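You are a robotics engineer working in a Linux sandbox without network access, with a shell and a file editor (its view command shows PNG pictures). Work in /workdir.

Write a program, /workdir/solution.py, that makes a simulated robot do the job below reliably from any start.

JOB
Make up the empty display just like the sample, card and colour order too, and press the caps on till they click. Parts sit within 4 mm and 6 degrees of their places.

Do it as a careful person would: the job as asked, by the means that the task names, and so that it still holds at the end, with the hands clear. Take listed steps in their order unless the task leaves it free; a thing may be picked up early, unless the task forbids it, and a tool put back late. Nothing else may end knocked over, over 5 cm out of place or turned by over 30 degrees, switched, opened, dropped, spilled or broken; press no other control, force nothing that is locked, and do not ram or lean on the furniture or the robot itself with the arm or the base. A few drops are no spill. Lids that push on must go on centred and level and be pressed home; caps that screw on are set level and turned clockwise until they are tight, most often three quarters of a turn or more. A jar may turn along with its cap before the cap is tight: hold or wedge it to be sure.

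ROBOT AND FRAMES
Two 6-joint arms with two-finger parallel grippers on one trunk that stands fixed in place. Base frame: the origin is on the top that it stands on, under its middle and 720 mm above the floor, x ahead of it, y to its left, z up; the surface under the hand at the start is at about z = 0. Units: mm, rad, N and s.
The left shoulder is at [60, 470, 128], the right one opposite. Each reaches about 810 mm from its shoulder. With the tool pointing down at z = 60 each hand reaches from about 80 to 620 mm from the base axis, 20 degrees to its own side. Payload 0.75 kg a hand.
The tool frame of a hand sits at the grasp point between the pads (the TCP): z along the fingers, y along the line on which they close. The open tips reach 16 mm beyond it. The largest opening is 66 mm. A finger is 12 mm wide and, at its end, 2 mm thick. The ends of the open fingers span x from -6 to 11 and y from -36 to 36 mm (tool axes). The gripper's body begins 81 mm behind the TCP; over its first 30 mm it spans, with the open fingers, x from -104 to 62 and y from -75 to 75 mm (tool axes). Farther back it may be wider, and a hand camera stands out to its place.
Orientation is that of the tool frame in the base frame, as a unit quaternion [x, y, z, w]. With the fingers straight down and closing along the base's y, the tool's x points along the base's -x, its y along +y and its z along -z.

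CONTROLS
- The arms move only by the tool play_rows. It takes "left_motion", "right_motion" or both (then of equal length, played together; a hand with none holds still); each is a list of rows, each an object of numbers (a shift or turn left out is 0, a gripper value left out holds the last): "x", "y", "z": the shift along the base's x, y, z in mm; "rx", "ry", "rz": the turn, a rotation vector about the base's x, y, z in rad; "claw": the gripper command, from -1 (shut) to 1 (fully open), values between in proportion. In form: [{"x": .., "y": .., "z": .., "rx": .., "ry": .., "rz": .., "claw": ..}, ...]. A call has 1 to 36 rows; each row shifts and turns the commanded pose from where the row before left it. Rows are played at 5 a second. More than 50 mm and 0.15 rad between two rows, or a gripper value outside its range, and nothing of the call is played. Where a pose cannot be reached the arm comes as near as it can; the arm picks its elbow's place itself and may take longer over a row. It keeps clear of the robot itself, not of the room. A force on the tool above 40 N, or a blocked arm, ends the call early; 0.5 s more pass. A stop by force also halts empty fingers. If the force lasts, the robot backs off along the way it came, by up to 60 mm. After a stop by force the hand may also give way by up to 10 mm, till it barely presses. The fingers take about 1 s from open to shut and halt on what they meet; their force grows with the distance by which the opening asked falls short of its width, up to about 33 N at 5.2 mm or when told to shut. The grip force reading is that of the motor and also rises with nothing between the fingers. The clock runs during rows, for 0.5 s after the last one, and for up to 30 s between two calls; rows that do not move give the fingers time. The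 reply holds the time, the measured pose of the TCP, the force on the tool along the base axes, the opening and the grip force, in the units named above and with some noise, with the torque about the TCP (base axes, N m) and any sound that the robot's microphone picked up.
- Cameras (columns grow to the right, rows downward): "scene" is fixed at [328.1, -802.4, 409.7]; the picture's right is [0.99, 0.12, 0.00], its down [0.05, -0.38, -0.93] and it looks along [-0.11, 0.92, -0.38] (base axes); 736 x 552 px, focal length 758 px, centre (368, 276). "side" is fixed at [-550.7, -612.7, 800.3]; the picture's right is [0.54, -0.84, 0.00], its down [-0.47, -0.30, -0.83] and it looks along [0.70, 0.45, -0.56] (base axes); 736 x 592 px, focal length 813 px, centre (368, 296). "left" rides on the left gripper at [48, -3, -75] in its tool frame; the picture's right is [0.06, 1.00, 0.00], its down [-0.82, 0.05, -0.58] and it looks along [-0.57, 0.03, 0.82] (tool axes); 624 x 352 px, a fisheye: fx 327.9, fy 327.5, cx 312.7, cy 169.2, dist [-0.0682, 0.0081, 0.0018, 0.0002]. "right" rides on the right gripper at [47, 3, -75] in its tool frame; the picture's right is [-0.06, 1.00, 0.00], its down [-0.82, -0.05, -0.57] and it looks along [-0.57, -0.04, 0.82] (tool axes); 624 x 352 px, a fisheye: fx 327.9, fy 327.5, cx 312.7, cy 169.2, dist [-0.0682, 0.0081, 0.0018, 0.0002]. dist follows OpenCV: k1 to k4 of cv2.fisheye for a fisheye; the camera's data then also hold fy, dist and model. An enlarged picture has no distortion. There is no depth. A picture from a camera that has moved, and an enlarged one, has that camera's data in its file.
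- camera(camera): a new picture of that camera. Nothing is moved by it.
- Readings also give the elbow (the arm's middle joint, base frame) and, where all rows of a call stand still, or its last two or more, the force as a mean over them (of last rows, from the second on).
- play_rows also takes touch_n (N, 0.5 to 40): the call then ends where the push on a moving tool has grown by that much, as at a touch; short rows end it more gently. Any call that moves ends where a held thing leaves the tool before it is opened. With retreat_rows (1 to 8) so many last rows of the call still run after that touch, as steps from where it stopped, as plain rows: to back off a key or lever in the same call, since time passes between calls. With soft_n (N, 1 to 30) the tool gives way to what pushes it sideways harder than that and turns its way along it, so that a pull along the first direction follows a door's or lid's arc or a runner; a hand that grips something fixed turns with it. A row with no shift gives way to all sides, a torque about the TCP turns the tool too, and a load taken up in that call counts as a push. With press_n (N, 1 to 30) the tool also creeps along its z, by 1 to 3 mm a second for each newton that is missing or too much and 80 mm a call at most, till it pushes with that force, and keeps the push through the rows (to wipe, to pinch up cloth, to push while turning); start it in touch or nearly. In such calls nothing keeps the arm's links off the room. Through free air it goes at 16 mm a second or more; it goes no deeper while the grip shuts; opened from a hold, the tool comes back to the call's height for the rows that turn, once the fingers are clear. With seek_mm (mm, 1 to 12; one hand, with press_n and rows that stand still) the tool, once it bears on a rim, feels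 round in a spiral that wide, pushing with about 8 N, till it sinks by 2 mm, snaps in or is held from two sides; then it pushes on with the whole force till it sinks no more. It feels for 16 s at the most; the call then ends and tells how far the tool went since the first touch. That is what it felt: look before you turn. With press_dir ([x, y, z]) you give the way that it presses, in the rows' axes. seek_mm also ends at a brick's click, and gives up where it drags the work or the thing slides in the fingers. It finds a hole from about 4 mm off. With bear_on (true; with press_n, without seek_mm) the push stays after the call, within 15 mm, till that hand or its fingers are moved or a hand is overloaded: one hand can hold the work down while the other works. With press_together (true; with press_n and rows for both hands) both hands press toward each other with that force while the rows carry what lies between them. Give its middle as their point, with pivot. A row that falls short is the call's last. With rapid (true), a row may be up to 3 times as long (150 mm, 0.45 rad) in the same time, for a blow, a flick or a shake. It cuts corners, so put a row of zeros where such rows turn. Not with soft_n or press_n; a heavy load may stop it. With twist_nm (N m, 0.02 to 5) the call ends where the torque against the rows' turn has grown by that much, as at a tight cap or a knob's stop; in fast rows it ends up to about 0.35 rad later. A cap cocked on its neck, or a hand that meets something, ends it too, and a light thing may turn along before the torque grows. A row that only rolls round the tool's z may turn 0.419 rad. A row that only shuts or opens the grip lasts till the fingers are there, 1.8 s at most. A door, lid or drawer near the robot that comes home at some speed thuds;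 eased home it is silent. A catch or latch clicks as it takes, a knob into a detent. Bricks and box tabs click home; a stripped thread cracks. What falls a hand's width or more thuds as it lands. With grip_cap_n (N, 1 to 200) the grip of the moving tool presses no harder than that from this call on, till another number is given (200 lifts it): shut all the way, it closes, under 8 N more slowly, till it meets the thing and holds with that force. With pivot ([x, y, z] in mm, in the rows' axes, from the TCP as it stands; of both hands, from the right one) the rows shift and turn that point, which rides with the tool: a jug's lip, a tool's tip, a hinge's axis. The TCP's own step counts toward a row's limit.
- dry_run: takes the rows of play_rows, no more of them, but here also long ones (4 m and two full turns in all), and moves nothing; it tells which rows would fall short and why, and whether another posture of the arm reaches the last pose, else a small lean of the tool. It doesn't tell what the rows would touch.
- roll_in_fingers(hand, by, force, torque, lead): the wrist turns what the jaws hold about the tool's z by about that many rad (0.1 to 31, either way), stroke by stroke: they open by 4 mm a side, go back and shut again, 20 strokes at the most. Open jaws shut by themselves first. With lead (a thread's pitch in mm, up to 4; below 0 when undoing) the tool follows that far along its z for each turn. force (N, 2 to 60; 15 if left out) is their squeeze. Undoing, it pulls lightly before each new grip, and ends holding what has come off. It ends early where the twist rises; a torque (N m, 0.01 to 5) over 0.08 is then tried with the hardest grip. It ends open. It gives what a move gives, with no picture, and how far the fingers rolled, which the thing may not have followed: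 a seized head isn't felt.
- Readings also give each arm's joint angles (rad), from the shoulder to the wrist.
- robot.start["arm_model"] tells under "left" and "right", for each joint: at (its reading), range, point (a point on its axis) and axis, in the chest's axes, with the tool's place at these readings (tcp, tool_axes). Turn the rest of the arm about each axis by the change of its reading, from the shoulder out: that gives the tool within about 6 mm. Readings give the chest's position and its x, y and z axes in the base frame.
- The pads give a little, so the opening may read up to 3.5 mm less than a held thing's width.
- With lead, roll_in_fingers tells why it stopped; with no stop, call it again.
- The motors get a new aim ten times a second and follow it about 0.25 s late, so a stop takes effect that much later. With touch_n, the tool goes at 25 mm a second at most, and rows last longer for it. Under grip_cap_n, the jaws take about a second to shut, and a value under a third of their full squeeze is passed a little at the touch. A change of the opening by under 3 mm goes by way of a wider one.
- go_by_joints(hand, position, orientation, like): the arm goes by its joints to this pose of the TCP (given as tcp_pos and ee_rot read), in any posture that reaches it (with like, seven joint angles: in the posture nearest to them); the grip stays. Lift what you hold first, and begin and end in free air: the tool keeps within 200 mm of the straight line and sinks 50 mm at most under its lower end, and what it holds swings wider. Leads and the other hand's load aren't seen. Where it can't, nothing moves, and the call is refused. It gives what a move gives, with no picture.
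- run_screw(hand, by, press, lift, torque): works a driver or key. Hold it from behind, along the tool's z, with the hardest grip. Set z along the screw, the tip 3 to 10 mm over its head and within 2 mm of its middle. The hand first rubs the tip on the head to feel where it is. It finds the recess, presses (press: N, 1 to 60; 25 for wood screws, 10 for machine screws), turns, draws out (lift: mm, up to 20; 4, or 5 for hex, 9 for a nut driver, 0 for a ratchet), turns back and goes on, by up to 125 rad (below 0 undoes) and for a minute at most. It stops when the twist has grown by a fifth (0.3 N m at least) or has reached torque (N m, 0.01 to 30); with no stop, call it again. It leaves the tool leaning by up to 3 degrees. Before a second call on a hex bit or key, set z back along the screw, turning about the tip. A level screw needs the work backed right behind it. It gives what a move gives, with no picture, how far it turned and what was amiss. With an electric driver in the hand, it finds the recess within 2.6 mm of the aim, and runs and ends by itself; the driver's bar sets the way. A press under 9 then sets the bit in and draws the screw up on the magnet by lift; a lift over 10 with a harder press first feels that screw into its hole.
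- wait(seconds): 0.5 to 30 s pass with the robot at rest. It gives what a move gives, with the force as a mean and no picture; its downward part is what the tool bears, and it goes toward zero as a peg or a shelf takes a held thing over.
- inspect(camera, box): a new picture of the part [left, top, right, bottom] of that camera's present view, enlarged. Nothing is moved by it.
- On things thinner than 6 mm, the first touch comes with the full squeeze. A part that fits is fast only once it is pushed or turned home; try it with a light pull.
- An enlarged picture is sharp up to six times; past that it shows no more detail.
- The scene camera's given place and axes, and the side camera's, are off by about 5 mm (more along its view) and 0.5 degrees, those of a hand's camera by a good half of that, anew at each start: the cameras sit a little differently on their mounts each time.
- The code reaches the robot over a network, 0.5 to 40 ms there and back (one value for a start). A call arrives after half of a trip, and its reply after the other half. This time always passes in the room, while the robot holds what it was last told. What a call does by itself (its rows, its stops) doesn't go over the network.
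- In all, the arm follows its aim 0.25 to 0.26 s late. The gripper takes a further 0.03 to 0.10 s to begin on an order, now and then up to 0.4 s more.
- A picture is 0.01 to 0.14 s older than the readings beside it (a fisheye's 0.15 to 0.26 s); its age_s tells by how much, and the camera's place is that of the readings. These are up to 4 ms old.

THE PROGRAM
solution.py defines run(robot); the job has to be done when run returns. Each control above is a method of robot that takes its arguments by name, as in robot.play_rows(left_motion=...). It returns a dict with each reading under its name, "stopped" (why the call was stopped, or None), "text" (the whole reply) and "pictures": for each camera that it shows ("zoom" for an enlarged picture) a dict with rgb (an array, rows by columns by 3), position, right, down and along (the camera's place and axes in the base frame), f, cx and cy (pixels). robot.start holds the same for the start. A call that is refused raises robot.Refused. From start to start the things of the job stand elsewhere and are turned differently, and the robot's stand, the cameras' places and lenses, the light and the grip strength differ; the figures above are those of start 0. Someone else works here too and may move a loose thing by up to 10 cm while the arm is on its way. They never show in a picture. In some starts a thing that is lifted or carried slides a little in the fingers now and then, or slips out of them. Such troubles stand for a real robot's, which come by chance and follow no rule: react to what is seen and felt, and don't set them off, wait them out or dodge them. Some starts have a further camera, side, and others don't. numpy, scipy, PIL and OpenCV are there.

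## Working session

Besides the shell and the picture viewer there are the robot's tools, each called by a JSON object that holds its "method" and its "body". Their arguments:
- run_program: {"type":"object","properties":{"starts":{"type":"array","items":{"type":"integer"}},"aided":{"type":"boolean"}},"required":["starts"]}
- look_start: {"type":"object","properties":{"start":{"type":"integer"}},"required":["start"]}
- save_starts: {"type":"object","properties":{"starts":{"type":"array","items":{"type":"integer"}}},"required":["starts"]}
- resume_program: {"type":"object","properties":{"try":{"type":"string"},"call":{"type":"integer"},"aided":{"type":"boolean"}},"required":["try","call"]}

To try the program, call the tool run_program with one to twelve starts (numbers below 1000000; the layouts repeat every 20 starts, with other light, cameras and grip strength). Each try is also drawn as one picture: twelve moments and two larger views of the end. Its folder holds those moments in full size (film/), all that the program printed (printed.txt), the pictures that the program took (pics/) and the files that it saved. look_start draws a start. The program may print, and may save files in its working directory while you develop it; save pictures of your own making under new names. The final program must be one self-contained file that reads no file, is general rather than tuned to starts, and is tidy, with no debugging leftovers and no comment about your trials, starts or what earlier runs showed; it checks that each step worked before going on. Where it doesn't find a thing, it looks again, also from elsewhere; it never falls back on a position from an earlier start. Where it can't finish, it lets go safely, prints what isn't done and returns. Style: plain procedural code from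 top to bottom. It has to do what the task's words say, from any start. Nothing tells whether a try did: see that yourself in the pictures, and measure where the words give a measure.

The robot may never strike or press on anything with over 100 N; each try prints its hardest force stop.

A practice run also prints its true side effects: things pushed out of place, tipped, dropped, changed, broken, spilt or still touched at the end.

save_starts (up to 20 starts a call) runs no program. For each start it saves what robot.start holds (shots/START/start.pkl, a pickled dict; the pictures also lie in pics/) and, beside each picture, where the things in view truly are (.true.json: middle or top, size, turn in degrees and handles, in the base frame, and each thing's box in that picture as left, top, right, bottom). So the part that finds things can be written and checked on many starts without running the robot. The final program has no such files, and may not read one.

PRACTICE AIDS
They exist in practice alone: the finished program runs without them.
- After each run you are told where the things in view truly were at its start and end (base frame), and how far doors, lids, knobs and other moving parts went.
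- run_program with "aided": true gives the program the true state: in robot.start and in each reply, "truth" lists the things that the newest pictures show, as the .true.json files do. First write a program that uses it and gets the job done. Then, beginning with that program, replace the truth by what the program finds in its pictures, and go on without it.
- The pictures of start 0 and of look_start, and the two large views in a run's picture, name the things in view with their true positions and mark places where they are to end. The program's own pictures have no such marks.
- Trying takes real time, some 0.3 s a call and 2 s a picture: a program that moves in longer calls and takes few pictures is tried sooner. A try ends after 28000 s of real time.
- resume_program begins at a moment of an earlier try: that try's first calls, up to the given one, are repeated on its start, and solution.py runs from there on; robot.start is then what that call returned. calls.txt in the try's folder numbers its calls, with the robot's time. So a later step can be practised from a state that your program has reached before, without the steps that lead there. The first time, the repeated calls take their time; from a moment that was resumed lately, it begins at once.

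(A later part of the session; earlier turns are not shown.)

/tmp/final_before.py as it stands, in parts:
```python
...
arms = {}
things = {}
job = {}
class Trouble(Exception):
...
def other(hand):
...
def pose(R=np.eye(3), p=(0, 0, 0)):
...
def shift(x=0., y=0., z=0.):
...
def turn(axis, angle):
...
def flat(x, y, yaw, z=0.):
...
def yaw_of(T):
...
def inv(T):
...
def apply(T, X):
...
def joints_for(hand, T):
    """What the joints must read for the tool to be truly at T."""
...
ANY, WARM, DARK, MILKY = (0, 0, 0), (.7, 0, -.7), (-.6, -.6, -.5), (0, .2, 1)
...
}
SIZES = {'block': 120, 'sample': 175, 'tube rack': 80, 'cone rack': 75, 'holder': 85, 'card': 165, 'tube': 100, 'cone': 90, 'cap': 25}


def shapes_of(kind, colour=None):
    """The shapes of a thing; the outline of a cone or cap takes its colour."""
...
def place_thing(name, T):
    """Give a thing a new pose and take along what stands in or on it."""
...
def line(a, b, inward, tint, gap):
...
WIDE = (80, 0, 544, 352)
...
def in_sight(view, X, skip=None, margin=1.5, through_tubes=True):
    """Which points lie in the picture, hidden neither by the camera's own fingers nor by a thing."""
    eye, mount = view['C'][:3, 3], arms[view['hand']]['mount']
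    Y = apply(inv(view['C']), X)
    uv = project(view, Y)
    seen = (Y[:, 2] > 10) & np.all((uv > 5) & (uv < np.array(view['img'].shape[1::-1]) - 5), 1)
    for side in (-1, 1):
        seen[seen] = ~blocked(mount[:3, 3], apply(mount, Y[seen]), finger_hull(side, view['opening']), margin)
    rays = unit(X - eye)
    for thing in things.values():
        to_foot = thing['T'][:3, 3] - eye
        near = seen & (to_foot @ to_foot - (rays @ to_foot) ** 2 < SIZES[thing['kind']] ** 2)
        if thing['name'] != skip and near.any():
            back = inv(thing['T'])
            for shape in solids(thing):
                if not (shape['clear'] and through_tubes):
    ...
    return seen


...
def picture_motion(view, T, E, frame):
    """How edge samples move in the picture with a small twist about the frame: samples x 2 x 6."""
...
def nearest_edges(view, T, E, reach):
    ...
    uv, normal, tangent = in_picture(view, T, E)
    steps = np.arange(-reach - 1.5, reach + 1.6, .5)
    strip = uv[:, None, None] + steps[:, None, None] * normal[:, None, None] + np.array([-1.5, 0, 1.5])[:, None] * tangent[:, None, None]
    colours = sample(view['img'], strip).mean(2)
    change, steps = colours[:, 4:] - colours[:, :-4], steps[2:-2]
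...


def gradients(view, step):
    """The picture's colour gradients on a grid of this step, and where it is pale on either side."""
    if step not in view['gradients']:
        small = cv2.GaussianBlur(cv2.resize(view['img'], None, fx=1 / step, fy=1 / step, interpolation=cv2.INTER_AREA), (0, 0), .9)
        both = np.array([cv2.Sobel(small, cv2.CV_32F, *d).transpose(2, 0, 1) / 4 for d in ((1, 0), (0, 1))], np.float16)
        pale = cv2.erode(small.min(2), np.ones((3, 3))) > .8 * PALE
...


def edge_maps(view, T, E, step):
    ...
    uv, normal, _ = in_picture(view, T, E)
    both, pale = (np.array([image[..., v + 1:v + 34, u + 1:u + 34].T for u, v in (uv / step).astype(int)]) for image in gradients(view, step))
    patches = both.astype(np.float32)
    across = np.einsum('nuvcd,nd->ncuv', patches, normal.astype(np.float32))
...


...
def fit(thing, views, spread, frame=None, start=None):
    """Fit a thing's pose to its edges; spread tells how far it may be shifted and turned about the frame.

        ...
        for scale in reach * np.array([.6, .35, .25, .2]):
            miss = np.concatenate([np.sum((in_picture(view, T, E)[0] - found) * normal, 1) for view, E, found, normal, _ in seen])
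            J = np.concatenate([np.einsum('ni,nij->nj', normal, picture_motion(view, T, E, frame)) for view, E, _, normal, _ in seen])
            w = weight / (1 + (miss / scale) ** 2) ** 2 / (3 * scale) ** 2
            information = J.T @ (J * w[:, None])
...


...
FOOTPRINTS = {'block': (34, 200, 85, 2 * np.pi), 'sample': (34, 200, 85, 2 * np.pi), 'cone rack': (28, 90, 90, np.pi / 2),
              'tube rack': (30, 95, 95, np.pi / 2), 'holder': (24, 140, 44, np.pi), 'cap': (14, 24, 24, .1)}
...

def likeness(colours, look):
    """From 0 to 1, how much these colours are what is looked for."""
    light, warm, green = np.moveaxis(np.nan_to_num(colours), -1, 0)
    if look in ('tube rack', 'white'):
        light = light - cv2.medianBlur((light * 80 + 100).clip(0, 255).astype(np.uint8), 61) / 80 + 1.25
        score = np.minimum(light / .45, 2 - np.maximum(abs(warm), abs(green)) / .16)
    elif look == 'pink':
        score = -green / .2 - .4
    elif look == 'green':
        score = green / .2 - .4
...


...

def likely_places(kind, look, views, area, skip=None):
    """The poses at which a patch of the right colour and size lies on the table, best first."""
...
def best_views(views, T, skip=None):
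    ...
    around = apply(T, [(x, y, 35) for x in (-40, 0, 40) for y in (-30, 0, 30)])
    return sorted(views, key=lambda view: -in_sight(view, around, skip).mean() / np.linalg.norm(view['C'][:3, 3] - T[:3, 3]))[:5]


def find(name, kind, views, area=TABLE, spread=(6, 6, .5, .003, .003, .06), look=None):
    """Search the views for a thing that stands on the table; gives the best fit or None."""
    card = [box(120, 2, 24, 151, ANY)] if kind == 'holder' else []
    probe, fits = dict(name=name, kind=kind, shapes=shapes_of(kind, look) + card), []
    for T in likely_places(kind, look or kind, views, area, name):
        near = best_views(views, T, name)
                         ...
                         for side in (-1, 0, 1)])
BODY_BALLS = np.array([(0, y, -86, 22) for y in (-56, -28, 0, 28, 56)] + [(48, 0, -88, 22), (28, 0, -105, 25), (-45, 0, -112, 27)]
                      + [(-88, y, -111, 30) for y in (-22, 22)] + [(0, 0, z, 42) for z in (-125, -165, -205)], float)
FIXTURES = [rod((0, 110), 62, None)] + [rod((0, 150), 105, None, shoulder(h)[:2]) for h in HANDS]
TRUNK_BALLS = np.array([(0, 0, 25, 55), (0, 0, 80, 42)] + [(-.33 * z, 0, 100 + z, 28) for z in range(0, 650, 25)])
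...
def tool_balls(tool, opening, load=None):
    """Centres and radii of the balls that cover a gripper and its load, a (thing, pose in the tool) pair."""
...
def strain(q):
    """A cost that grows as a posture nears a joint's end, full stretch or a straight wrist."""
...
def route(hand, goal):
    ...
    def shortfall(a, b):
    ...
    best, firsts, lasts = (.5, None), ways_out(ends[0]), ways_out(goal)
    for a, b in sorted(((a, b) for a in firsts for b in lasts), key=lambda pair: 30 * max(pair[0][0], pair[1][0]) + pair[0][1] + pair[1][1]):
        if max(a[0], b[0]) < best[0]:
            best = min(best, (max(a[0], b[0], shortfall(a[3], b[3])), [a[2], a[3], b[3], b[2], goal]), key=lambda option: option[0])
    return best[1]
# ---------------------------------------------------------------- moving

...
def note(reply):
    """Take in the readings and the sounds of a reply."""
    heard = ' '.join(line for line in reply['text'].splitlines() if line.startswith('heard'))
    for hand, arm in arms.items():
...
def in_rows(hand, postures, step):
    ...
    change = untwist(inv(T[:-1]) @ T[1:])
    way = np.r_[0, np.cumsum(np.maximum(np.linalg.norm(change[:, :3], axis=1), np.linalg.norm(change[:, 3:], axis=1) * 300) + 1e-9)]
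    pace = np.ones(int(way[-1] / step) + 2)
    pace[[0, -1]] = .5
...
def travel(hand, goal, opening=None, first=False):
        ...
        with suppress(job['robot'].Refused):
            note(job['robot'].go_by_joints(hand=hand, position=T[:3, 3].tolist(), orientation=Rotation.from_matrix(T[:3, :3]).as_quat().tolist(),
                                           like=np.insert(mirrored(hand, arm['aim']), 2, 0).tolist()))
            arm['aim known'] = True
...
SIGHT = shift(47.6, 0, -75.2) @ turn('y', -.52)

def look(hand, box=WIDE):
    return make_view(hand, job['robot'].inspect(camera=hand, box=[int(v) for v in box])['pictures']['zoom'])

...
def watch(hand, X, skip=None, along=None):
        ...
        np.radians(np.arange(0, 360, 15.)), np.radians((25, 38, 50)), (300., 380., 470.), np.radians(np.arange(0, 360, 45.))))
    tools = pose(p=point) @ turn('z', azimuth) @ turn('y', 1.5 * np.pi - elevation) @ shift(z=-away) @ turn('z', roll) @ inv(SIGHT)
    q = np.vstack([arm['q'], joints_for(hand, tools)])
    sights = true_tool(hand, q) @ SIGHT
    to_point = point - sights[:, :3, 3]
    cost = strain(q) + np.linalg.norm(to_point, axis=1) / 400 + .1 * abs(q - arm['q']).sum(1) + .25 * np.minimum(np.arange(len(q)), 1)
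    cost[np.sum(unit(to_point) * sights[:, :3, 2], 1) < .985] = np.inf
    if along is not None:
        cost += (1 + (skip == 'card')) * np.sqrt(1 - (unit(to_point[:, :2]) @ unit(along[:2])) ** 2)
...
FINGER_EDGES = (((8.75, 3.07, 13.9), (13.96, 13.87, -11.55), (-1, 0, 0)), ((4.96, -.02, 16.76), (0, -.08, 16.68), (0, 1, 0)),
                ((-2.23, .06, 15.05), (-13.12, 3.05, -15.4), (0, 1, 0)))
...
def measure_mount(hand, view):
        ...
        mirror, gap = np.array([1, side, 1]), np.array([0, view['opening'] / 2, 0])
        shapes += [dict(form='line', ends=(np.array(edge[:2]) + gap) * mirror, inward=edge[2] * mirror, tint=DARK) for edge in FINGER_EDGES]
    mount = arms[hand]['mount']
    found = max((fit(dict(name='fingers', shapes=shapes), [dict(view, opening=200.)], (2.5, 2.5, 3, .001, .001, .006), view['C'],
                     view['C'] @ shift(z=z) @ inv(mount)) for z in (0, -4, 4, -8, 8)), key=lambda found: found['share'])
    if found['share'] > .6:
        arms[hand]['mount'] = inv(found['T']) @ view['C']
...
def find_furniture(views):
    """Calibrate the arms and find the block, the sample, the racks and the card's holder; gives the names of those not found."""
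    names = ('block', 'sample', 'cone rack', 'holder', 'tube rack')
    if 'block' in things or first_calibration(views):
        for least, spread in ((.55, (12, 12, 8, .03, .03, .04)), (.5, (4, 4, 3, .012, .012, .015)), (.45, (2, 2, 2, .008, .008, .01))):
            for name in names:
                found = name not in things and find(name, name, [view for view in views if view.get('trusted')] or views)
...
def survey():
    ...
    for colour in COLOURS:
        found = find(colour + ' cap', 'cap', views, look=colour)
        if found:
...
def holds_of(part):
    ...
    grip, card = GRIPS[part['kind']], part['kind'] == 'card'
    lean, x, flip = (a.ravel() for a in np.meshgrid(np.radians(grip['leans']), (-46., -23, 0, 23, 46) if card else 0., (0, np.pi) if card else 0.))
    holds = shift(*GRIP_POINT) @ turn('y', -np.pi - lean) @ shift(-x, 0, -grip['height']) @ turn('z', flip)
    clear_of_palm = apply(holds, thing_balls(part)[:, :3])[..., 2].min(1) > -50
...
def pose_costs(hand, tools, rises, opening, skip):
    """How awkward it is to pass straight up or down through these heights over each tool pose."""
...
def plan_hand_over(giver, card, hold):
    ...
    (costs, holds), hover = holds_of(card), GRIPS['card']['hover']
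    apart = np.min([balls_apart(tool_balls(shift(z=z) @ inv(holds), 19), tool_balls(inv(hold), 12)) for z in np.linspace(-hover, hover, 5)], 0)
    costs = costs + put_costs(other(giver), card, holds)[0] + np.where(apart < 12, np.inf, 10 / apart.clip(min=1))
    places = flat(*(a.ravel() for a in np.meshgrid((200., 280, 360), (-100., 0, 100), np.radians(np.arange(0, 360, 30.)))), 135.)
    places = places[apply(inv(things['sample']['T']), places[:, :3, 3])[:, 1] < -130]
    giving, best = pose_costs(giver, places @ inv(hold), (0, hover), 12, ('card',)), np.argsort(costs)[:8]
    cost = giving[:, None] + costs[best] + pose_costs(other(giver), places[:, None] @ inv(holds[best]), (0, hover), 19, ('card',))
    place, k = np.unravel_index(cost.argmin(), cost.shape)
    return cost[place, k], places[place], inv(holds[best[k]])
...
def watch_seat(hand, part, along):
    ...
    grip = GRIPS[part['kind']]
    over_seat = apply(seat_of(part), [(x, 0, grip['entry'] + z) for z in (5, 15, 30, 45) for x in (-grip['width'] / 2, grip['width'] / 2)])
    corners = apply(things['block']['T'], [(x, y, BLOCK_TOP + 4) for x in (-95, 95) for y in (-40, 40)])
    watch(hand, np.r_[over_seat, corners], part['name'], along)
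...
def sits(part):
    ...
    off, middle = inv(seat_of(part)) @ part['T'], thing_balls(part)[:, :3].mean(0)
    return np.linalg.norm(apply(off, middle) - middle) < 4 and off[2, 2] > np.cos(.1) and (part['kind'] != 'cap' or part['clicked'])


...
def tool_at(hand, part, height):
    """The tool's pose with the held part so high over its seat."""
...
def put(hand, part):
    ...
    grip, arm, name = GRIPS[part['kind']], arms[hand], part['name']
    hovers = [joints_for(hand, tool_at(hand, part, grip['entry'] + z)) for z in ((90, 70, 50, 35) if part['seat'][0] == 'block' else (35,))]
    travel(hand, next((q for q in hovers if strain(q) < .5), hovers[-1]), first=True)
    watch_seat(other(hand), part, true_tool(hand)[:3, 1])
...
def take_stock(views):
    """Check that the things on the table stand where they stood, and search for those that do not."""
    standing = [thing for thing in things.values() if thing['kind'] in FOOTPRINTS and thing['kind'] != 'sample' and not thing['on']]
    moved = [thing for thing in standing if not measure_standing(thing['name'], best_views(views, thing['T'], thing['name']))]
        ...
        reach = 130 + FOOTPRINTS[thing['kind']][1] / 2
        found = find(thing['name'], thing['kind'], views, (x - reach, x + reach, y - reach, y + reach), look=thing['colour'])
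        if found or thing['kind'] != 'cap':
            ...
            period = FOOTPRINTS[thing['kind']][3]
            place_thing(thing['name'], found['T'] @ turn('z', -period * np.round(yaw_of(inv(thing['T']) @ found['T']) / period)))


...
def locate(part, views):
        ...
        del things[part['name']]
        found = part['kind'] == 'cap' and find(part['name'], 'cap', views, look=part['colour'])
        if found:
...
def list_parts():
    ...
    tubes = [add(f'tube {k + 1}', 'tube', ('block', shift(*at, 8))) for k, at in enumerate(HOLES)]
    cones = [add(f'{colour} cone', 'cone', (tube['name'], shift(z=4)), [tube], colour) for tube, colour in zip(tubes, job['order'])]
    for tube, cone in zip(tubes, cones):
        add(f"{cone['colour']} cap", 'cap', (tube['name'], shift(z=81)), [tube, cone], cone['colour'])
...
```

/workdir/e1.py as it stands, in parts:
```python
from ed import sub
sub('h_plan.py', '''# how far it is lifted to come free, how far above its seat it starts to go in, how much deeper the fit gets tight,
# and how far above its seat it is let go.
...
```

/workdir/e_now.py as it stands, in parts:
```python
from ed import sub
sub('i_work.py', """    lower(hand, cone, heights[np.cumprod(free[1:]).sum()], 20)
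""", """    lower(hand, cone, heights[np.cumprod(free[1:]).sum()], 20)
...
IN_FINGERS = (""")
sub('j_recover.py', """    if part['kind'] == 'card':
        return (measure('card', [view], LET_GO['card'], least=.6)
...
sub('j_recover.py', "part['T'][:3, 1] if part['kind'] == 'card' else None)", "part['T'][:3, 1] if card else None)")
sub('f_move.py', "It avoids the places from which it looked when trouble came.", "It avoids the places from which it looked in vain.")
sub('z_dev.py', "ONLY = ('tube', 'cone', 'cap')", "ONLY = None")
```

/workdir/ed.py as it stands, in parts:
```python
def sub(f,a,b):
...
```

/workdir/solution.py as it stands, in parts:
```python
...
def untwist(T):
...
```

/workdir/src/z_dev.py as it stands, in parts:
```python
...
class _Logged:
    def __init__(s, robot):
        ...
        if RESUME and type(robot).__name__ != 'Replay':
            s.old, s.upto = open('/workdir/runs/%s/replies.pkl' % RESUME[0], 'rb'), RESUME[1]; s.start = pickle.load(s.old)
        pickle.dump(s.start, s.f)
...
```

```bash
cd /workdir && rm -rf src_030pre && cp -r src src_030pre && grep -n 'look\b\|look(' src/z_dev.py src/f_move.py src/i_work.py | head -20; grep -n '#DEV' src/[a-y]_*.py | head -60; cat > /tmp/tidy.py <<'EOF'
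import sys; sys.path.insert(0,'/workdir')
from ed import sub
sub('b_shapes.py', "'card': 165, 'tube': 100, 'cone': 90, 'cap': 25}", "'card': 165,\n         'tube': 100, 'cone': 90, 'cap': 25}")
sub('c_vision.py', """    strip = uv[:, None, None] + steps[:, None, None] * normal[:, None, None] + np.array([-1.5, 0, 1.5])[:, None] * tangent[:, None, None]
""", """    strip = (uv[:, None, None] + steps[:, None, None] * normal[:, None, None]
             + np.array([-1.5, 0, 1.5])[:, None] * tangent[:, None, None])
""")
sub('c_vision.py', """        small = cv2.GaussianBlur(cv2.resize(view['img'], None, fx=1 / step, fy=1 / step, interpolation=cv2.INTER_AREA), (0, 0), .9)
""", """        small = cv2.resize(view['img'], None, fx=1 / step, fy=1 / step, interpolation=cv2.INTER_AREA)
        small = cv2.GaussianBlur(small, (0, 0), .9)
""")
sub('c_vision.py', """(uv / step).astype(int)]) for image in gradients(view, step))""", """(uv / step).astype(int)])
                  for image in gradients(view, step))""")
sub('c_vision.py', """found) * normal, 1) for view, E, found, normal, _ in seen])""", """found) * normal, 1)
                                   for view, E, found, normal, _ in seen])""")
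sub('c_vision.py', """picture_motion(view, T, E, frame)) for view, E, _, normal, _ in seen])""", """picture_motion(view, T, E, frame))
                                for view, E, _, normal, _ in seen])""")
sub('d_find.py', """    return sorted(views, key=lambda view: -in_sight(view, around, skip).mean() / np.linalg.norm(view['C'][:3, 3] - T[:3, 3]))[:5]
""", """    merits = [in_sight(view, around, skip).mean() / np.linalg.norm(view['C'][:3, 3] - T[:3, 3]) for view in views]
    return [views[k] for k in np.argsort(np.negative(merits), kind='stable')[:5]]
""")
sub('e_room.py', """BODY_BALLS = np.array([(0, y, -86, 22) for y in (-56, -28, 0, 28, 56)] + [(48, 0, -88, 22), (28, 0, -105, 25), (-45, 0, -112, 27)]
""", """BODY_BALLS = np.array([(0, y, -86, 22) for y in (-56, -28, 0, 28, 56)]
                      + [(48, 0, -88, 22), (28, 0, -105, 25), (-45, 0, -112, 27)]
""")
sub('e_room.py', """    for a, b in sorted(((a, b) for a in firsts for b in lasts), key=lambda pair: 30 * max(pair[0][0], pair[1][0]) + pair[0][1] + pair[1][1]):
        if max(a[0], b[0]) < best[0]:
            best = min(best, (max(a[0], b[0], shortfall(a[3], b[3])), [a[2], a[3], b[3], b[2], goal]), key=lambda option: option[0])
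    return best[1]
""", """    pairs = [(30 * max(a[0], b[0]) + a[1] + b[1], a, b) for a in firsts for b in lasts]
    for _, a, b in sorted(pairs, key=lambda pair: pair[0]):
        if max(a[0], b[0]) < best[0]:
            option = max(a[0], b[0], shortfall(a[3], b[3])), [a[2], a[3], b[3], b[2], goal]
            best = option if option[0] < best[0] else best
    return best[1]


""")
sub('f_move.py', """    way = np.r_[0, np.cumsum(np.maximum(np.linalg.norm(change[:, :3], axis=1), np.linalg.norm(change[:, 3:], axis=1) * 300) + 1e-9)]
""", """    lengths = np.maximum(np.linalg.norm(change[:, :3], axis=1), np.linalg.norm(change[:, 3:], axis=1) * 300)
    way = np.r_[0, np.cumsum(lengths + 1e-9)]
""")
sub('f_move.py', """position=T[:3, 3].tolist(), orientation=Rotation""", """position=T[:3, 3].tolist(),
                                           orientation=Rotation""")
sub('f_move.py', """    tools = pose(p=point) @ turn('z', azimuth) @ turn('y', 1.5 * np.pi - elevation) @ shift(z=-away) @ turn('z', roll) @ inv(SIGHT)
""", """    tools = (pose(p=point) @ turn('z', azimuth) @ turn('y', 1.5 * np.pi - elevation)
             @ shift(z=-away) @ turn('z', roll) @ inv(SIGHT))
""")
sub('f_move.py', """    cost = strain(q) + np.linalg.norm(to_point, axis=1) / 400 + .1 * abs(q - arm['q']).sum(1) + .25 * np.minimum(np.arange(len(q)), 1)
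""", """    cost = strain(q) + np.linalg.norm(to_point, axis=1) / 400 + .1 * abs(q - arm['q']).sum(1)
    cost[1:] += .25
""")
sub('f_move.py', """' '.join(line for line in reply['text'].splitlines() if line.startswith('heard'))""", """' '.join(text for text in reply['text'].splitlines() if text.startswith('heard'))""")
sub('f_move.py', """def look(hand, box=WIDE):""", """def look(hand, window=WIDE):""")
sub('f_move.py', """box=[int(v) for v in box]""", """box=[int(v) for v in window]""")
sub('g_survey.py', """inward=edge[2] * mirror, tint=DARK) for edge in FINGER_EDGES]""", """inward=edge[2] * mirror, tint=DARK)
                   for edge in FINGER_EDGES]""")
sub('g_survey.py', """    mount = arms[hand]['mount']
    found = max((fit(dict(name='fingers', shapes=shapes), [dict(view, opening=200.)], (2.5, 2.5, 3, .001, .001, .006), view['C'],
                     view['C'] @ shift(z=z) @ inv(mount)) for z in (0, -4, 4, -8, 8)), key=lambda found: found['share'])
""", """    fingers, spread = dict(name='fingers', shapes=shapes), (2.5, 2.5, 3, .001, .001, .006)
    starts = [view['C'] @ shift(z=z) @ inv(arms[hand]['mount']) for z in (0, -4, 4, -8, 8)]
    fits = [fit(fingers, [dict(view, opening=200.)], spread, view['C'], start) for start in starts]
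    found = max(fits, key=lambda f: f['share'])
""")
sub('g_survey.py', """the racks and the card's holder; gives the names of those not found.""", """the racks and the card's holder; gives those not found.""")
sub('g_survey.py', """(.5, (4, 4, 3, .012, .012, .015)), (.45,""", """(.5, (4, 4, 3, .012, .012, .015)),
                              (.45,""")
sub('h_plan.py', """    lean, x, flip = (a.ravel() for a in np.meshgrid(np.radians(grip['leans']), (-46., -23, 0, 23, 46) if card else 0., (0, np.pi) if card else 0.))
""", """    offsets, flips = ((-46., -23, 0, 23, 46), (0, np.pi)) if card else (0., 0.)
    lean, x, flip = (a.ravel() for a in np.meshgrid(np.radians(grip['leans']), offsets, flips))
""")
sub('h_plan.py', """tool_balls(inv(hold), 12)) for z in np.linspace(-hover, hover, 5)], 0)""", """tool_balls(inv(hold), 12))
                    for z in np.linspace(-hover, hover, 5)], 0)""")
sub('h_plan.py', """    places = flat(*(a.ravel() for a in np.meshgrid((200., 280, 360), (-100., 0, 100), np.radians(np.arange(0, 360, 30.)))), 135.)
""", """    x, y, yaw = (a.ravel() for a in np.meshgrid((200., 280, 360), (-100., 0, 100), np.radians(np.arange(0, 360, 30.))))
    places = flat(x, y, yaw, 135.)
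""")
sub('h_plan.py', """    cost = giving[:, None] + costs[best] + pose_costs(other(giver), places[:, None] @ inv(holds[best]), (0, hover), 19, ('card',))
""", """    taking = pose_costs(other(giver), places[:, None] @ inv(holds[best]), (0, hover), 19, ('card',))
    cost = giving[:, None] + costs[best] + taking
""")
sub('i_work.py', """for z in (5, 15, 30, 45) for x in (-grip['width'] / 2""", """for z in (5, 15, 30, 45)
                                      for x in (-grip['width'] / 2""")
sub('i_work.py', """    return np.linalg.norm(apply(off, middle) - middle) < 4 and off[2, 2] > np.cos(.1) and (part['kind'] != 'cap' or part['clicked'])
""", """    in_place = np.linalg.norm(apply(off, middle) - middle) < 4 and off[2, 2] > np.cos(.1)
    return in_place and (part['kind'] != 'cap' or part['clicked'])
""")
sub('i_work.py', """    hovers = [joints_for(hand, tool_at(hand, part, grip['entry'] + z)) for z in ((90, 70, 50, 35) if part['seat'][0] == 'block' else (35,))]
""", """    heights = (90, 70, 50, 35) if part['seat'][0] == 'block' else (35,)
    hovers = [joints_for(hand, tool_at(hand, part, grip['entry'] + z)) for z in heights]
""")
sub('j_recover.py', """for thing in things.values() if thing['kind'] in FOOTPRINTS and""", """for thing in things.values()
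                if thing['kind'] in FOOTPRINTS and""")
sub('j_recover.py', """            place_thing(thing['name'], found['T'] @ turn('z', -period * np.round(yaw_of(inv(thing['T']) @ found['T']) / period)))
""", """            turns = np.round(yaw_of(inv(thing['T']) @ found['T']) / period)
            place_thing(thing['name'], found['T'] @ turn('z', -period * turns))
""")
sub('y_run.py', """[tube], colour) for tube, colour in zip(tubes, job['order'])]""", """[tube], colour)
             for tube, colour in zip(tubes, job['order'])]""")
# names
sub('d_find.py', "def likeness(colours, look):", "def likeness(colours, wanted):")
sub('d_find.py', "if look in ('tube rack'", "if wanted in ('tube rack'")
sub('d_find.py', "elif look == 'pink'", "elif wanted == 'pink'")
sub('d_find.py', "elif look == 'green'", "elif wanted == 'green'")
sub('d_find.py', "def likely_places(kind, look, views", "def likely_places(kind, colour, views")
sub('d_find.py', "likeness(colours, look)\n", "likeness(colours, colour or kind)\n")
sub('d_find.py', ".06), look=None):", ".06), colour=None):")
sub('d_find.py', "shapes_of(kind, look) + card", "shapes_of(kind, colour) + card")
sub('d_find.py', "likely_places(kind, look or kind, views", "likely_places(kind, colour, views")
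sub('g_survey.py', "views, look=colour)", "views, colour=colour)")
sub('j_recover.py', "look=thing['colour'])", "colour=thing['colour'])")
sub('j_recover.py', "look=part['colour'])", "colour=part['colour'])")
EOF
python3 /tmp/tidy.py && python3 build.py final && python3 lint.py | grep -v "^shadows" ; python3 lint.py | grep "look\|'line'\|'box'"; diff /tmp/final_before.py solution.py
```

```text
src/f_move.py:169:def look(hand, box=WIDE):
src/f_move.py:178:    return look(hand, [*middle - half, *middle + half])
src/d_find.py:109:    log('calibrated', [int(v['trusted']) for v in views], len(sightings), fitting.sum()) #DEV
src/f_move.py:139:    log('settle', hand, _, apply(true_tool(hand), point) - apply(T, point), untwist(true_tool(hand) @ inv(T))[3:] * 57.3) #DEV
src/f_move.py:209:            log('watch', hand, cost[k], np.degrees([azimuth[k - 1], elevation[k - 1], roll[k - 1]]), away[k - 1]) #DEV
src/g_survey.py:31:    log('mount', hand, found['share'], untwist(inv(mount) @ inv(found['T']) @ view['C'])) #DEV
src/g_survey.py:32:    SHOW(dict(view, opening=200.), dict(name='fingers', shapes=shapes), found['T']) #DEV
src/g_survey.py:69:    log('print', name, greenness) #DEV
src/g_survey.py:80:                if found: log('find', name, found['share'], found['count']) #DEV
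src/g_survey.py:110:    log('cones', cones.tolist(), job['order']) #DEV
src/g_survey.py:115:        log('find', colour, found and (found['share'], found['count'])) #DEV
src/g_survey.py:118:    log('things', {n: t['T'][:3, 3].round(1).tolist() for n, t in things.items()}) #DEV
src/h_plan.py:123:    log('PLAN', part['name'], options[0][0], cost, hand, np.degrees(np.arcsin(grasp[2, 0])), grasp[:3, 3]) #DEV
src/i_work.py:22:    log('  fit', name, found['share'], found['count'], untwist(inv(thing['T']) @ found['T']) * np.repeat([1, 57.3], 3)) #DEV
src/i_work.py:23:    for view in views: SHOW(view, thing, found['T']) #DEV
src/i_work.py:53:        log('  wider', found['share'], found['count'], [(f['share'], f['count']) for f in slid if f['share'] > found['share'] + .06]) #DEV
src/i_work.py:55:    log('  held', part['name'], found['share'], found['count'], untwist(inv(part['T']) @ found['T']) * np.repeat([1, 57.3], 3)) #DEV
src/i_work.py:56:    for view in views: SHOW(view, part, found['T']) #DEV
src/i_work.py:88:        log('  block', view['hand'], found['share'], found['count'], untwist(inv(block['T']) @ found['T']) * np.repeat([1, 57.3], 3)) #DEV
src/i_work.py:89:        SHOW(view, block, found['T']) #DEV
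src/i_work.py:126:    log('SITS', part['name'], apply(off, middle) - middle, np.degrees(np.arccos(min(1, off[2, 2])))) #DEV
src/i_work.py:154:    log('gripped', name, arm['opening']) #DEV
src/i_work.py:213:        log('dip from', apply(inv(seat_of(part) @ shift(z=grip['entry'])) @ part['T'], part['tip'])) #DEV
src/i_work.py:216:            log('dip to', apply(inv(seat_of(part) @ shift(z=grip['entry'])) @ part['T'], part['tip'])) #DEV
src/i_work.py:219:                log('dip seen', apply(inv(seat_of(part) @ shift(z=grip['entry'])) @ part['T'], part['tip'])) #DEV
src/i_work.py:226:        log('BLOCKED', part['name'], x, y, angle, 'drift', drift) #DEV
src/i_work.py:248:            log('swing', apply(inv(seat_of(card) @ shift(z=entry)) @ card['T'], corners)) #DEV
src/i_work.py:250:        log('swung', apply(inv(seat_of(card) @ shift(z=entry)) @ card['T'], corners)) #DEV
src/i_work.py:264:        log('going in', untwist(inv(seat_of(part) @ part['spin']) @ part['T']) * np.repeat([1, 57.3], 3)) #DEV
src/i_work.py:298:        log('press', force, height_over_seat(cap)) #DEV
src/j_recover.py:27:        log('MOVED', thing['name'], found and (found['share'], found['T'][:3, 3] - thing['T'][:3, 3])) #DEV
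src/j_recover.py:60:        log('LOST', part['name'], found and (found['share'], found['T'][:3, 3])) #DEV
src/y_run.py:30:            log('TROUBLE', trouble) #DEV
1759 lines
unused globals {'run'}
longest 128 over 130: 0 over 140: []
[]
blank runs []
shadows in look_at {'width'}
198c198,199
< SIZES = {'block': 120, 'sample': 175, 'tube rack': 80, 'cone rack': 75, 'holder': 85, 'card': 165, 'tube': 100, 'cone': 90, 'cap': 25}
---
> SIZES = {'block': 120, 'sample': 175, 'tube rack': 80, 'cone rack': 75, 'holder': 85, 'card': 165,
>          'tube': 100, 'cone': 90, 'cap': 25}
402c403,404
<     strip = uv[:, None, None] + steps[:, None, None] * normal[:, None, None] + np.array([-1.5, 0, 1.5])[:, None] * tangent[:, None, None]
---
>     strip = (uv[:, None, None] + steps[:, None, None] * normal[:, None, None]
>              + np.array([-1.5, 0, 1.5])[:, None] * tangent[:, None, None])
418c420,421
<         small = cv2.GaussianBlur(cv2.resize(view['img'], None, fx=1 / step, fy=1 / step, interpolation=cv2.INTER_AREA), (0, 0), .9)
---
>         small = cv2.resize(view['img'], None, fx=1 / step, fy=1 / step, interpolation=cv2.INTER_AREA)
>         small = cv2.GaussianBlur(small, (0, 0), .9)
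428c431,432
<     both, pale = (np.array([image[..., v + 1:v + 34, u + 1:u + 34].T for u, v in (uv / step).astype(int)]) for image in gradients(view, step))
---
>     both, pale = (np.array([image[..., v + 1:v + 34, u + 1:u + 34].T for u, v in (uv / step).astype(int)])
>                   for image in gradients(view, step))
475,476c479,482
<             miss = np.concatenate([np.sum((in_picture(view, T, E)[0] - found) * normal, 1) for view, E, found, normal, _ in seen])
<             J = np.concatenate([np.einsum('ni,nij->nj', normal, picture_motion(view, T, E, frame)) for view, E, _, normal, _ in seen])
---
>             miss = np.concatenate([np.sum((in_picture(view, T, E)[0] - found) * normal, 1)
>                                    for view, E, found, normal, _ in seen])
>             J = np.concatenate([np.einsum('ni,nij->nj', normal, picture_motion(view, T, E, frame))
>                                 for view, E, _, normal, _ in seen])
532c538
< def likeness(colours, look):
---
> def likeness(colours, wanted):
535c541
<     if look in ('tube rack', 'white'):
---
>     if wanted in ('tube rack', 'white'):
538c544
<     elif look == 'pink':
---
>     elif wanted == 'pink':
540c546
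<     elif look == 'green':
---
>     elif wanted == 'green':
554c560
< def likely_places(kind, look, views, area, skip=None):
---
> def likely_places(kind, colour, views, area, skip=None):
558c564
<     like = likeness(colours, look)
---
>     like = likeness(colours, colour or kind)
585c591,592
<     return sorted(views, key=lambda view: -in_sight(view, around, skip).mean() / np.linalg.norm(view['C'][:3, 3] - T[:3, 3]))[:5]
---
>     merits = [in_sight(view, around, skip).mean() / np.linalg.norm(view['C'][:3, 3] - T[:3, 3]) for view in views]
>     return [views[k] for k in np.argsort(np.negative(merits), kind='stable')[:5]]
588c595
< def find(name, kind, views, area=TABLE, spread=(6, 6, .5, .003, .003, .06), look=None):
---
> def find(name, kind, views, area=TABLE, spread=(6, 6, .5, .003, .003, .06), colour=None):
591,592c598,599
<     probe, fits = dict(name=name, kind=kind, shapes=shapes_of(kind, look) + card), []
<     for T in likely_places(kind, look or kind, views, area, name):
---
>     probe, fits = dict(name=name, kind=kind, shapes=shapes_of(kind, colour) + card), []
>     for T in likely_places(kind, colour, views, area, name):
669c676,677
< BODY_BALLS = np.array([(0, y, -86, 22) for y in (-56, -28, 0, 28, 56)] + [(48, 0, -88, 22), (28, 0, -105, 25), (-45, 0, -112, 27)]
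---
> BODY_BALLS = np.array([(0, y, -86, 22) for y in (-56, -28, 0, 28, 56)]
>                       + [(48, 0, -88, 22), (28, 0, -105, 25), (-45, 0, -112, 27)]
786c794,795
<     for a, b in sorted(((a, b) for a in firsts for b in lasts), key=lambda pair: 30 * max(pair[0][0], pair[1][0]) + pair[0][1] + pair[1][1]):
---
>     pairs = [(30 * max(a[0], b[0]) + a[1] + b[1], a, b) for a in firsts for b in lasts]
>     for _, a, b in sorted(pairs, key=lambda pair: pair[0]):
788c797,798
<             best = min(best, (max(a[0], b[0], shortfall(a[3], b[3])), [a[2], a[3], b[3], b[2], goal]), key=lambda option: option[0])
---
>             option = max(a[0], b[0], shortfall(a[3], b[3])), [a[2], a[3], b[3], b[2], goal]
>             best = option if option[0] < best[0] else best
789a800,801
> 
> 
811c823
<     heard = ' '.join(line for line in reply['text'].splitlines() if line.startswith('heard'))
---
>     heard = ' '.join(text for text in reply['text'].splitlines() if text.startswith('heard'))
855c867,868
<     way = np.r_[0, np.cumsum(np.maximum(np.linalg.norm(change[:, :3], axis=1), np.linalg.norm(change[:, 3:], axis=1) * 300) + 1e-9)]
---
>     lengths = np.maximum(np.linalg.norm(change[:, :3], axis=1), np.linalg.norm(change[:, 3:], axis=1) * 300)
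>     way = np.r_[0, np.cumsum(lengths + 1e-9)]
889c902,903
<             note(job['robot'].go_by_joints(hand=hand, position=T[:3, 3].tolist(), orientation=Rotation.from_matrix(T[:3, :3]).as_quat().tolist(),
---
>             note(job['robot'].go_by_joints(hand=hand, position=T[:3, 3].tolist(),
>                                            orientation=Rotation.from_matrix(T[:3, :3]).as_quat().tolist(),
957,958c971,972
< def look(hand, box=WIDE):
<     return make_view(hand, job['robot'].inspect(camera=hand, box=[int(v) for v in box])['pictures']['zoom'])
---
> def look(hand, window=WIDE):
>     return make_view(hand, job['robot'].inspect(camera=hand, box=[int(v) for v in window])['pictures']['zoom'])
977c991,992
<     tools = pose(p=point) @ turn('z', azimuth) @ turn('y', 1.5 * np.pi - elevation) @ shift(z=-away) @ turn('z', roll) @ inv(SIGHT)
---
>     tools = (pose(p=point) @ turn('z', azimuth) @ turn('y', 1.5 * np.pi - elevation)
>              @ shift(z=-away) @ turn('z', roll) @ inv(SIGHT))
981c996,997
<     cost = strain(q) + np.linalg.norm(to_point, axis=1) / 400 + .1 * abs(q - arm['q']).sum(1) + .25 * np.minimum(np.arange(len(q)), 1)
---
>     cost = strain(q) + np.linalg.norm(to_point, axis=1) / 400 + .1 * abs(q - arm['q']).sum(1)
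>     cost[1:] += .25
1028,1031c1044,1049
<         shapes += [dict(form='line', ends=(np.array(edge[:2]) + gap) * mirror, inward=edge[2] * mirror, tint=DARK) for edge in FINGER_EDGES]
<     mount = arms[hand]['mount']
<     found = max((fit(dict(name='fingers', shapes=shapes), [dict(view, opening=200.)], (2.5, 2.5, 3, .001, .001, .006), view['C'],
<                      view['C'] @ shift(z=z) @ inv(mount)) for z in (0, -4, 4, -8, 8)), key=lambda found: found['share'])
---
>         shapes += [dict(form='line', ends=(np.array(edge[:2]) + gap) * mirror, inward=edge[2] * mirror, tint=DARK)
>                    for edge in FINGER_EDGES]
>     fingers, spread = dict(name='fingers', shapes=shapes), (2.5, 2.5, 3, .001, .001, .006)
>     starts = [view['C'] @ shift(z=z) @ inv(arms[hand]['mount']) for z in (0, -4, 4, -8, 8)]
>     fits = [fit(fingers, [dict(view, opening=200.)], spread, view['C'], start) for start in starts]
>     found = max(fits, key=lambda f: f['share'])
1072c1090
<     """Calibrate the arms and find the block, the sample, the racks and the card's holder; gives the names of those not found."""
---
>     """Calibrate the arms and find the block, the sample, the racks and the card's holder; gives those not found."""
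1075c1093,1094
<         for least, spread in ((.55, (12, 12, 8, .03, .03, .04)), (.5, (4, 4, 3, .012, .012, .015)), (.45, (2, 2, 2, .008, .008, .01))):
---
>         for least, spread in ((.55, (12, 12, 8, .03, .03, .04)), (.5, (4, 4, 3, .012, .012, .015)),
>                               (.45, (2, 2, 2, .008, .008, .01))):
1110c1129
<         found = find(colour + ' cap', 'cap', views, look=colour)
---
>         found = find(colour + ' cap', 'cap', views, colour=colour)
1140c1159,1160
<     lean, x, flip = (a.ravel() for a in np.meshgrid(np.radians(grip['leans']), (-46., -23, 0, 23, 46) if card else 0., (0, np.pi) if card else 0.))
---
>     offsets, flips = ((-46., -23, 0, 23, 46), (0, np.pi)) if card else (0., 0.)
>     lean, x, flip = (a.ravel() for a in np.meshgrid(np.radians(grip['leans']), offsets, flips))
1196c1216,1217
<     apart = np.min([balls_apart(tool_balls(shift(z=z) @ inv(holds), 19), tool_balls(inv(hold), 12)) for z in np.linspace(-hover, hover, 5)], 0)
---
>     apart = np.min([balls_apart(tool_balls(shift(z=z) @ inv(holds), 19), tool_balls(inv(hold), 12))
>                     for z in np.linspace(-hover, hover, 5)], 0)
1198c1219,1220
<     places = flat(*(a.ravel() for a in np.meshgrid((200., 280, 360), (-100., 0, 100), np.radians(np.arange(0, 360, 30.)))), 135.)
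---
>     x, y, yaw = (a.ravel() for a in np.meshgrid((200., 280, 360), (-100., 0, 100), np.radians(np.arange(0, 360, 30.))))
>     places = flat(x, y, yaw, 135.)
1201c1223,1224
<     cost = giving[:, None] + costs[best] + pose_costs(other(giver), places[:, None] @ inv(holds[best]), (0, hover), 19, ('card',))
---
>     taking = pose_costs(other(giver), places[:, None] @ inv(holds[best]), (0, hover), 19, ('card',))
>     cost = giving[:, None] + costs[best] + taking
1306c1329,1330
<     over_seat = apply(seat_of(part), [(x, 0, grip['entry'] + z) for z in (5, 15, 30, 45) for x in (-grip['width'] / 2, grip['width'] / 2)])
---
>     over_seat = apply(seat_of(part), [(x, 0, grip['entry'] + z) for z in (5, 15, 30, 45)
>                                       for x in (-grip['width'] / 2, grip['width'] / 2)])
1360c1384,1385
<     return np.linalg.norm(apply(off, middle) - middle) < 4 and off[2, 2] > np.cos(.1) and (part['kind'] != 'cap' or part['clicked'])
---
>     in_place = np.linalg.norm(apply(off, middle) - middle) < 4 and off[2, 2] > np.cos(.1)
>     return in_place and (part['kind'] != 'cap' or part['clicked'])
1531c1556,1557
<     hovers = [joints_for(hand, tool_at(hand, part, grip['entry'] + z)) for z in ((90, 70, 50, 35) if part['seat'][0] == 'block' else (35,))]
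---
>     heights = (90, 70, 50, 35) if part['seat'][0] == 'block' else (35,)
>     hovers = [joints_for(hand, tool_at(hand, part, grip['entry'] + z)) for z in heights]
1619c1645,1646
<     standing = [thing for thing in things.values() if thing['kind'] in FOOTPRINTS and thing['kind'] != 'sample' and not thing['on']]
---
>     standing = [thing for thing in things.values()
>                 if thing['kind'] in FOOTPRINTS and thing['kind'] != 'sample' and not thing['on']]
1625c1652
<         found = find(thing['name'], thing['kind'], views, (x - reach, x + reach, y - reach, y + reach), look=thing['colour'])
---
>         found = find(thing['name'], thing['kind'], views, (x - reach, x + reach, y - reach, y + reach), colour=thing['colour'])
1630c1657,1658
<             place_thing(thing['name'], found['T'] @ turn('z', -period * np.round(yaw_of(inv(thing['T']) @ found['T']) / period)))
---
>             turns = np.round(yaw_of(inv(thing['T']) @ found['T']) / period)
>             place_thing(thing['name'], found['T'] @ turn('z', -period * turns))
1657c1685
<         found = part['kind'] == 'cap' and find(part['name'], 'cap', views, look=part['colour'])
---
>         found = part['kind'] == 'cap' and find(part['name'], 'cap', views, colour=part['colour'])
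1688c1716,1717
<     cones = [add(f'{colour} cone', 'cone', (tube['name'], shift(z=4)), [tube], colour) for tube, colour in zip(tubes, job['order'])]
---
>     cones = [add(f'{colour} cone', 'cone', (tube['name'], shift(z=4)), [tube], colour)
>              for tube, colour in zip(tubes, job['order'])]
```

```bash
cd /workdir && python3 - <<'EOF'
from ed import sub
sub('g_survey.py', "untwist(inv(mount) @ inv(found['T'])", "untwist(inv(arms[hand]['mount']) @ inv(found['T'])")
EOF
python3 build.py final && cp solution.py solution_030.py && python3 -c "import solution; print('ok')"
```

```text
1759 lines
ok
```

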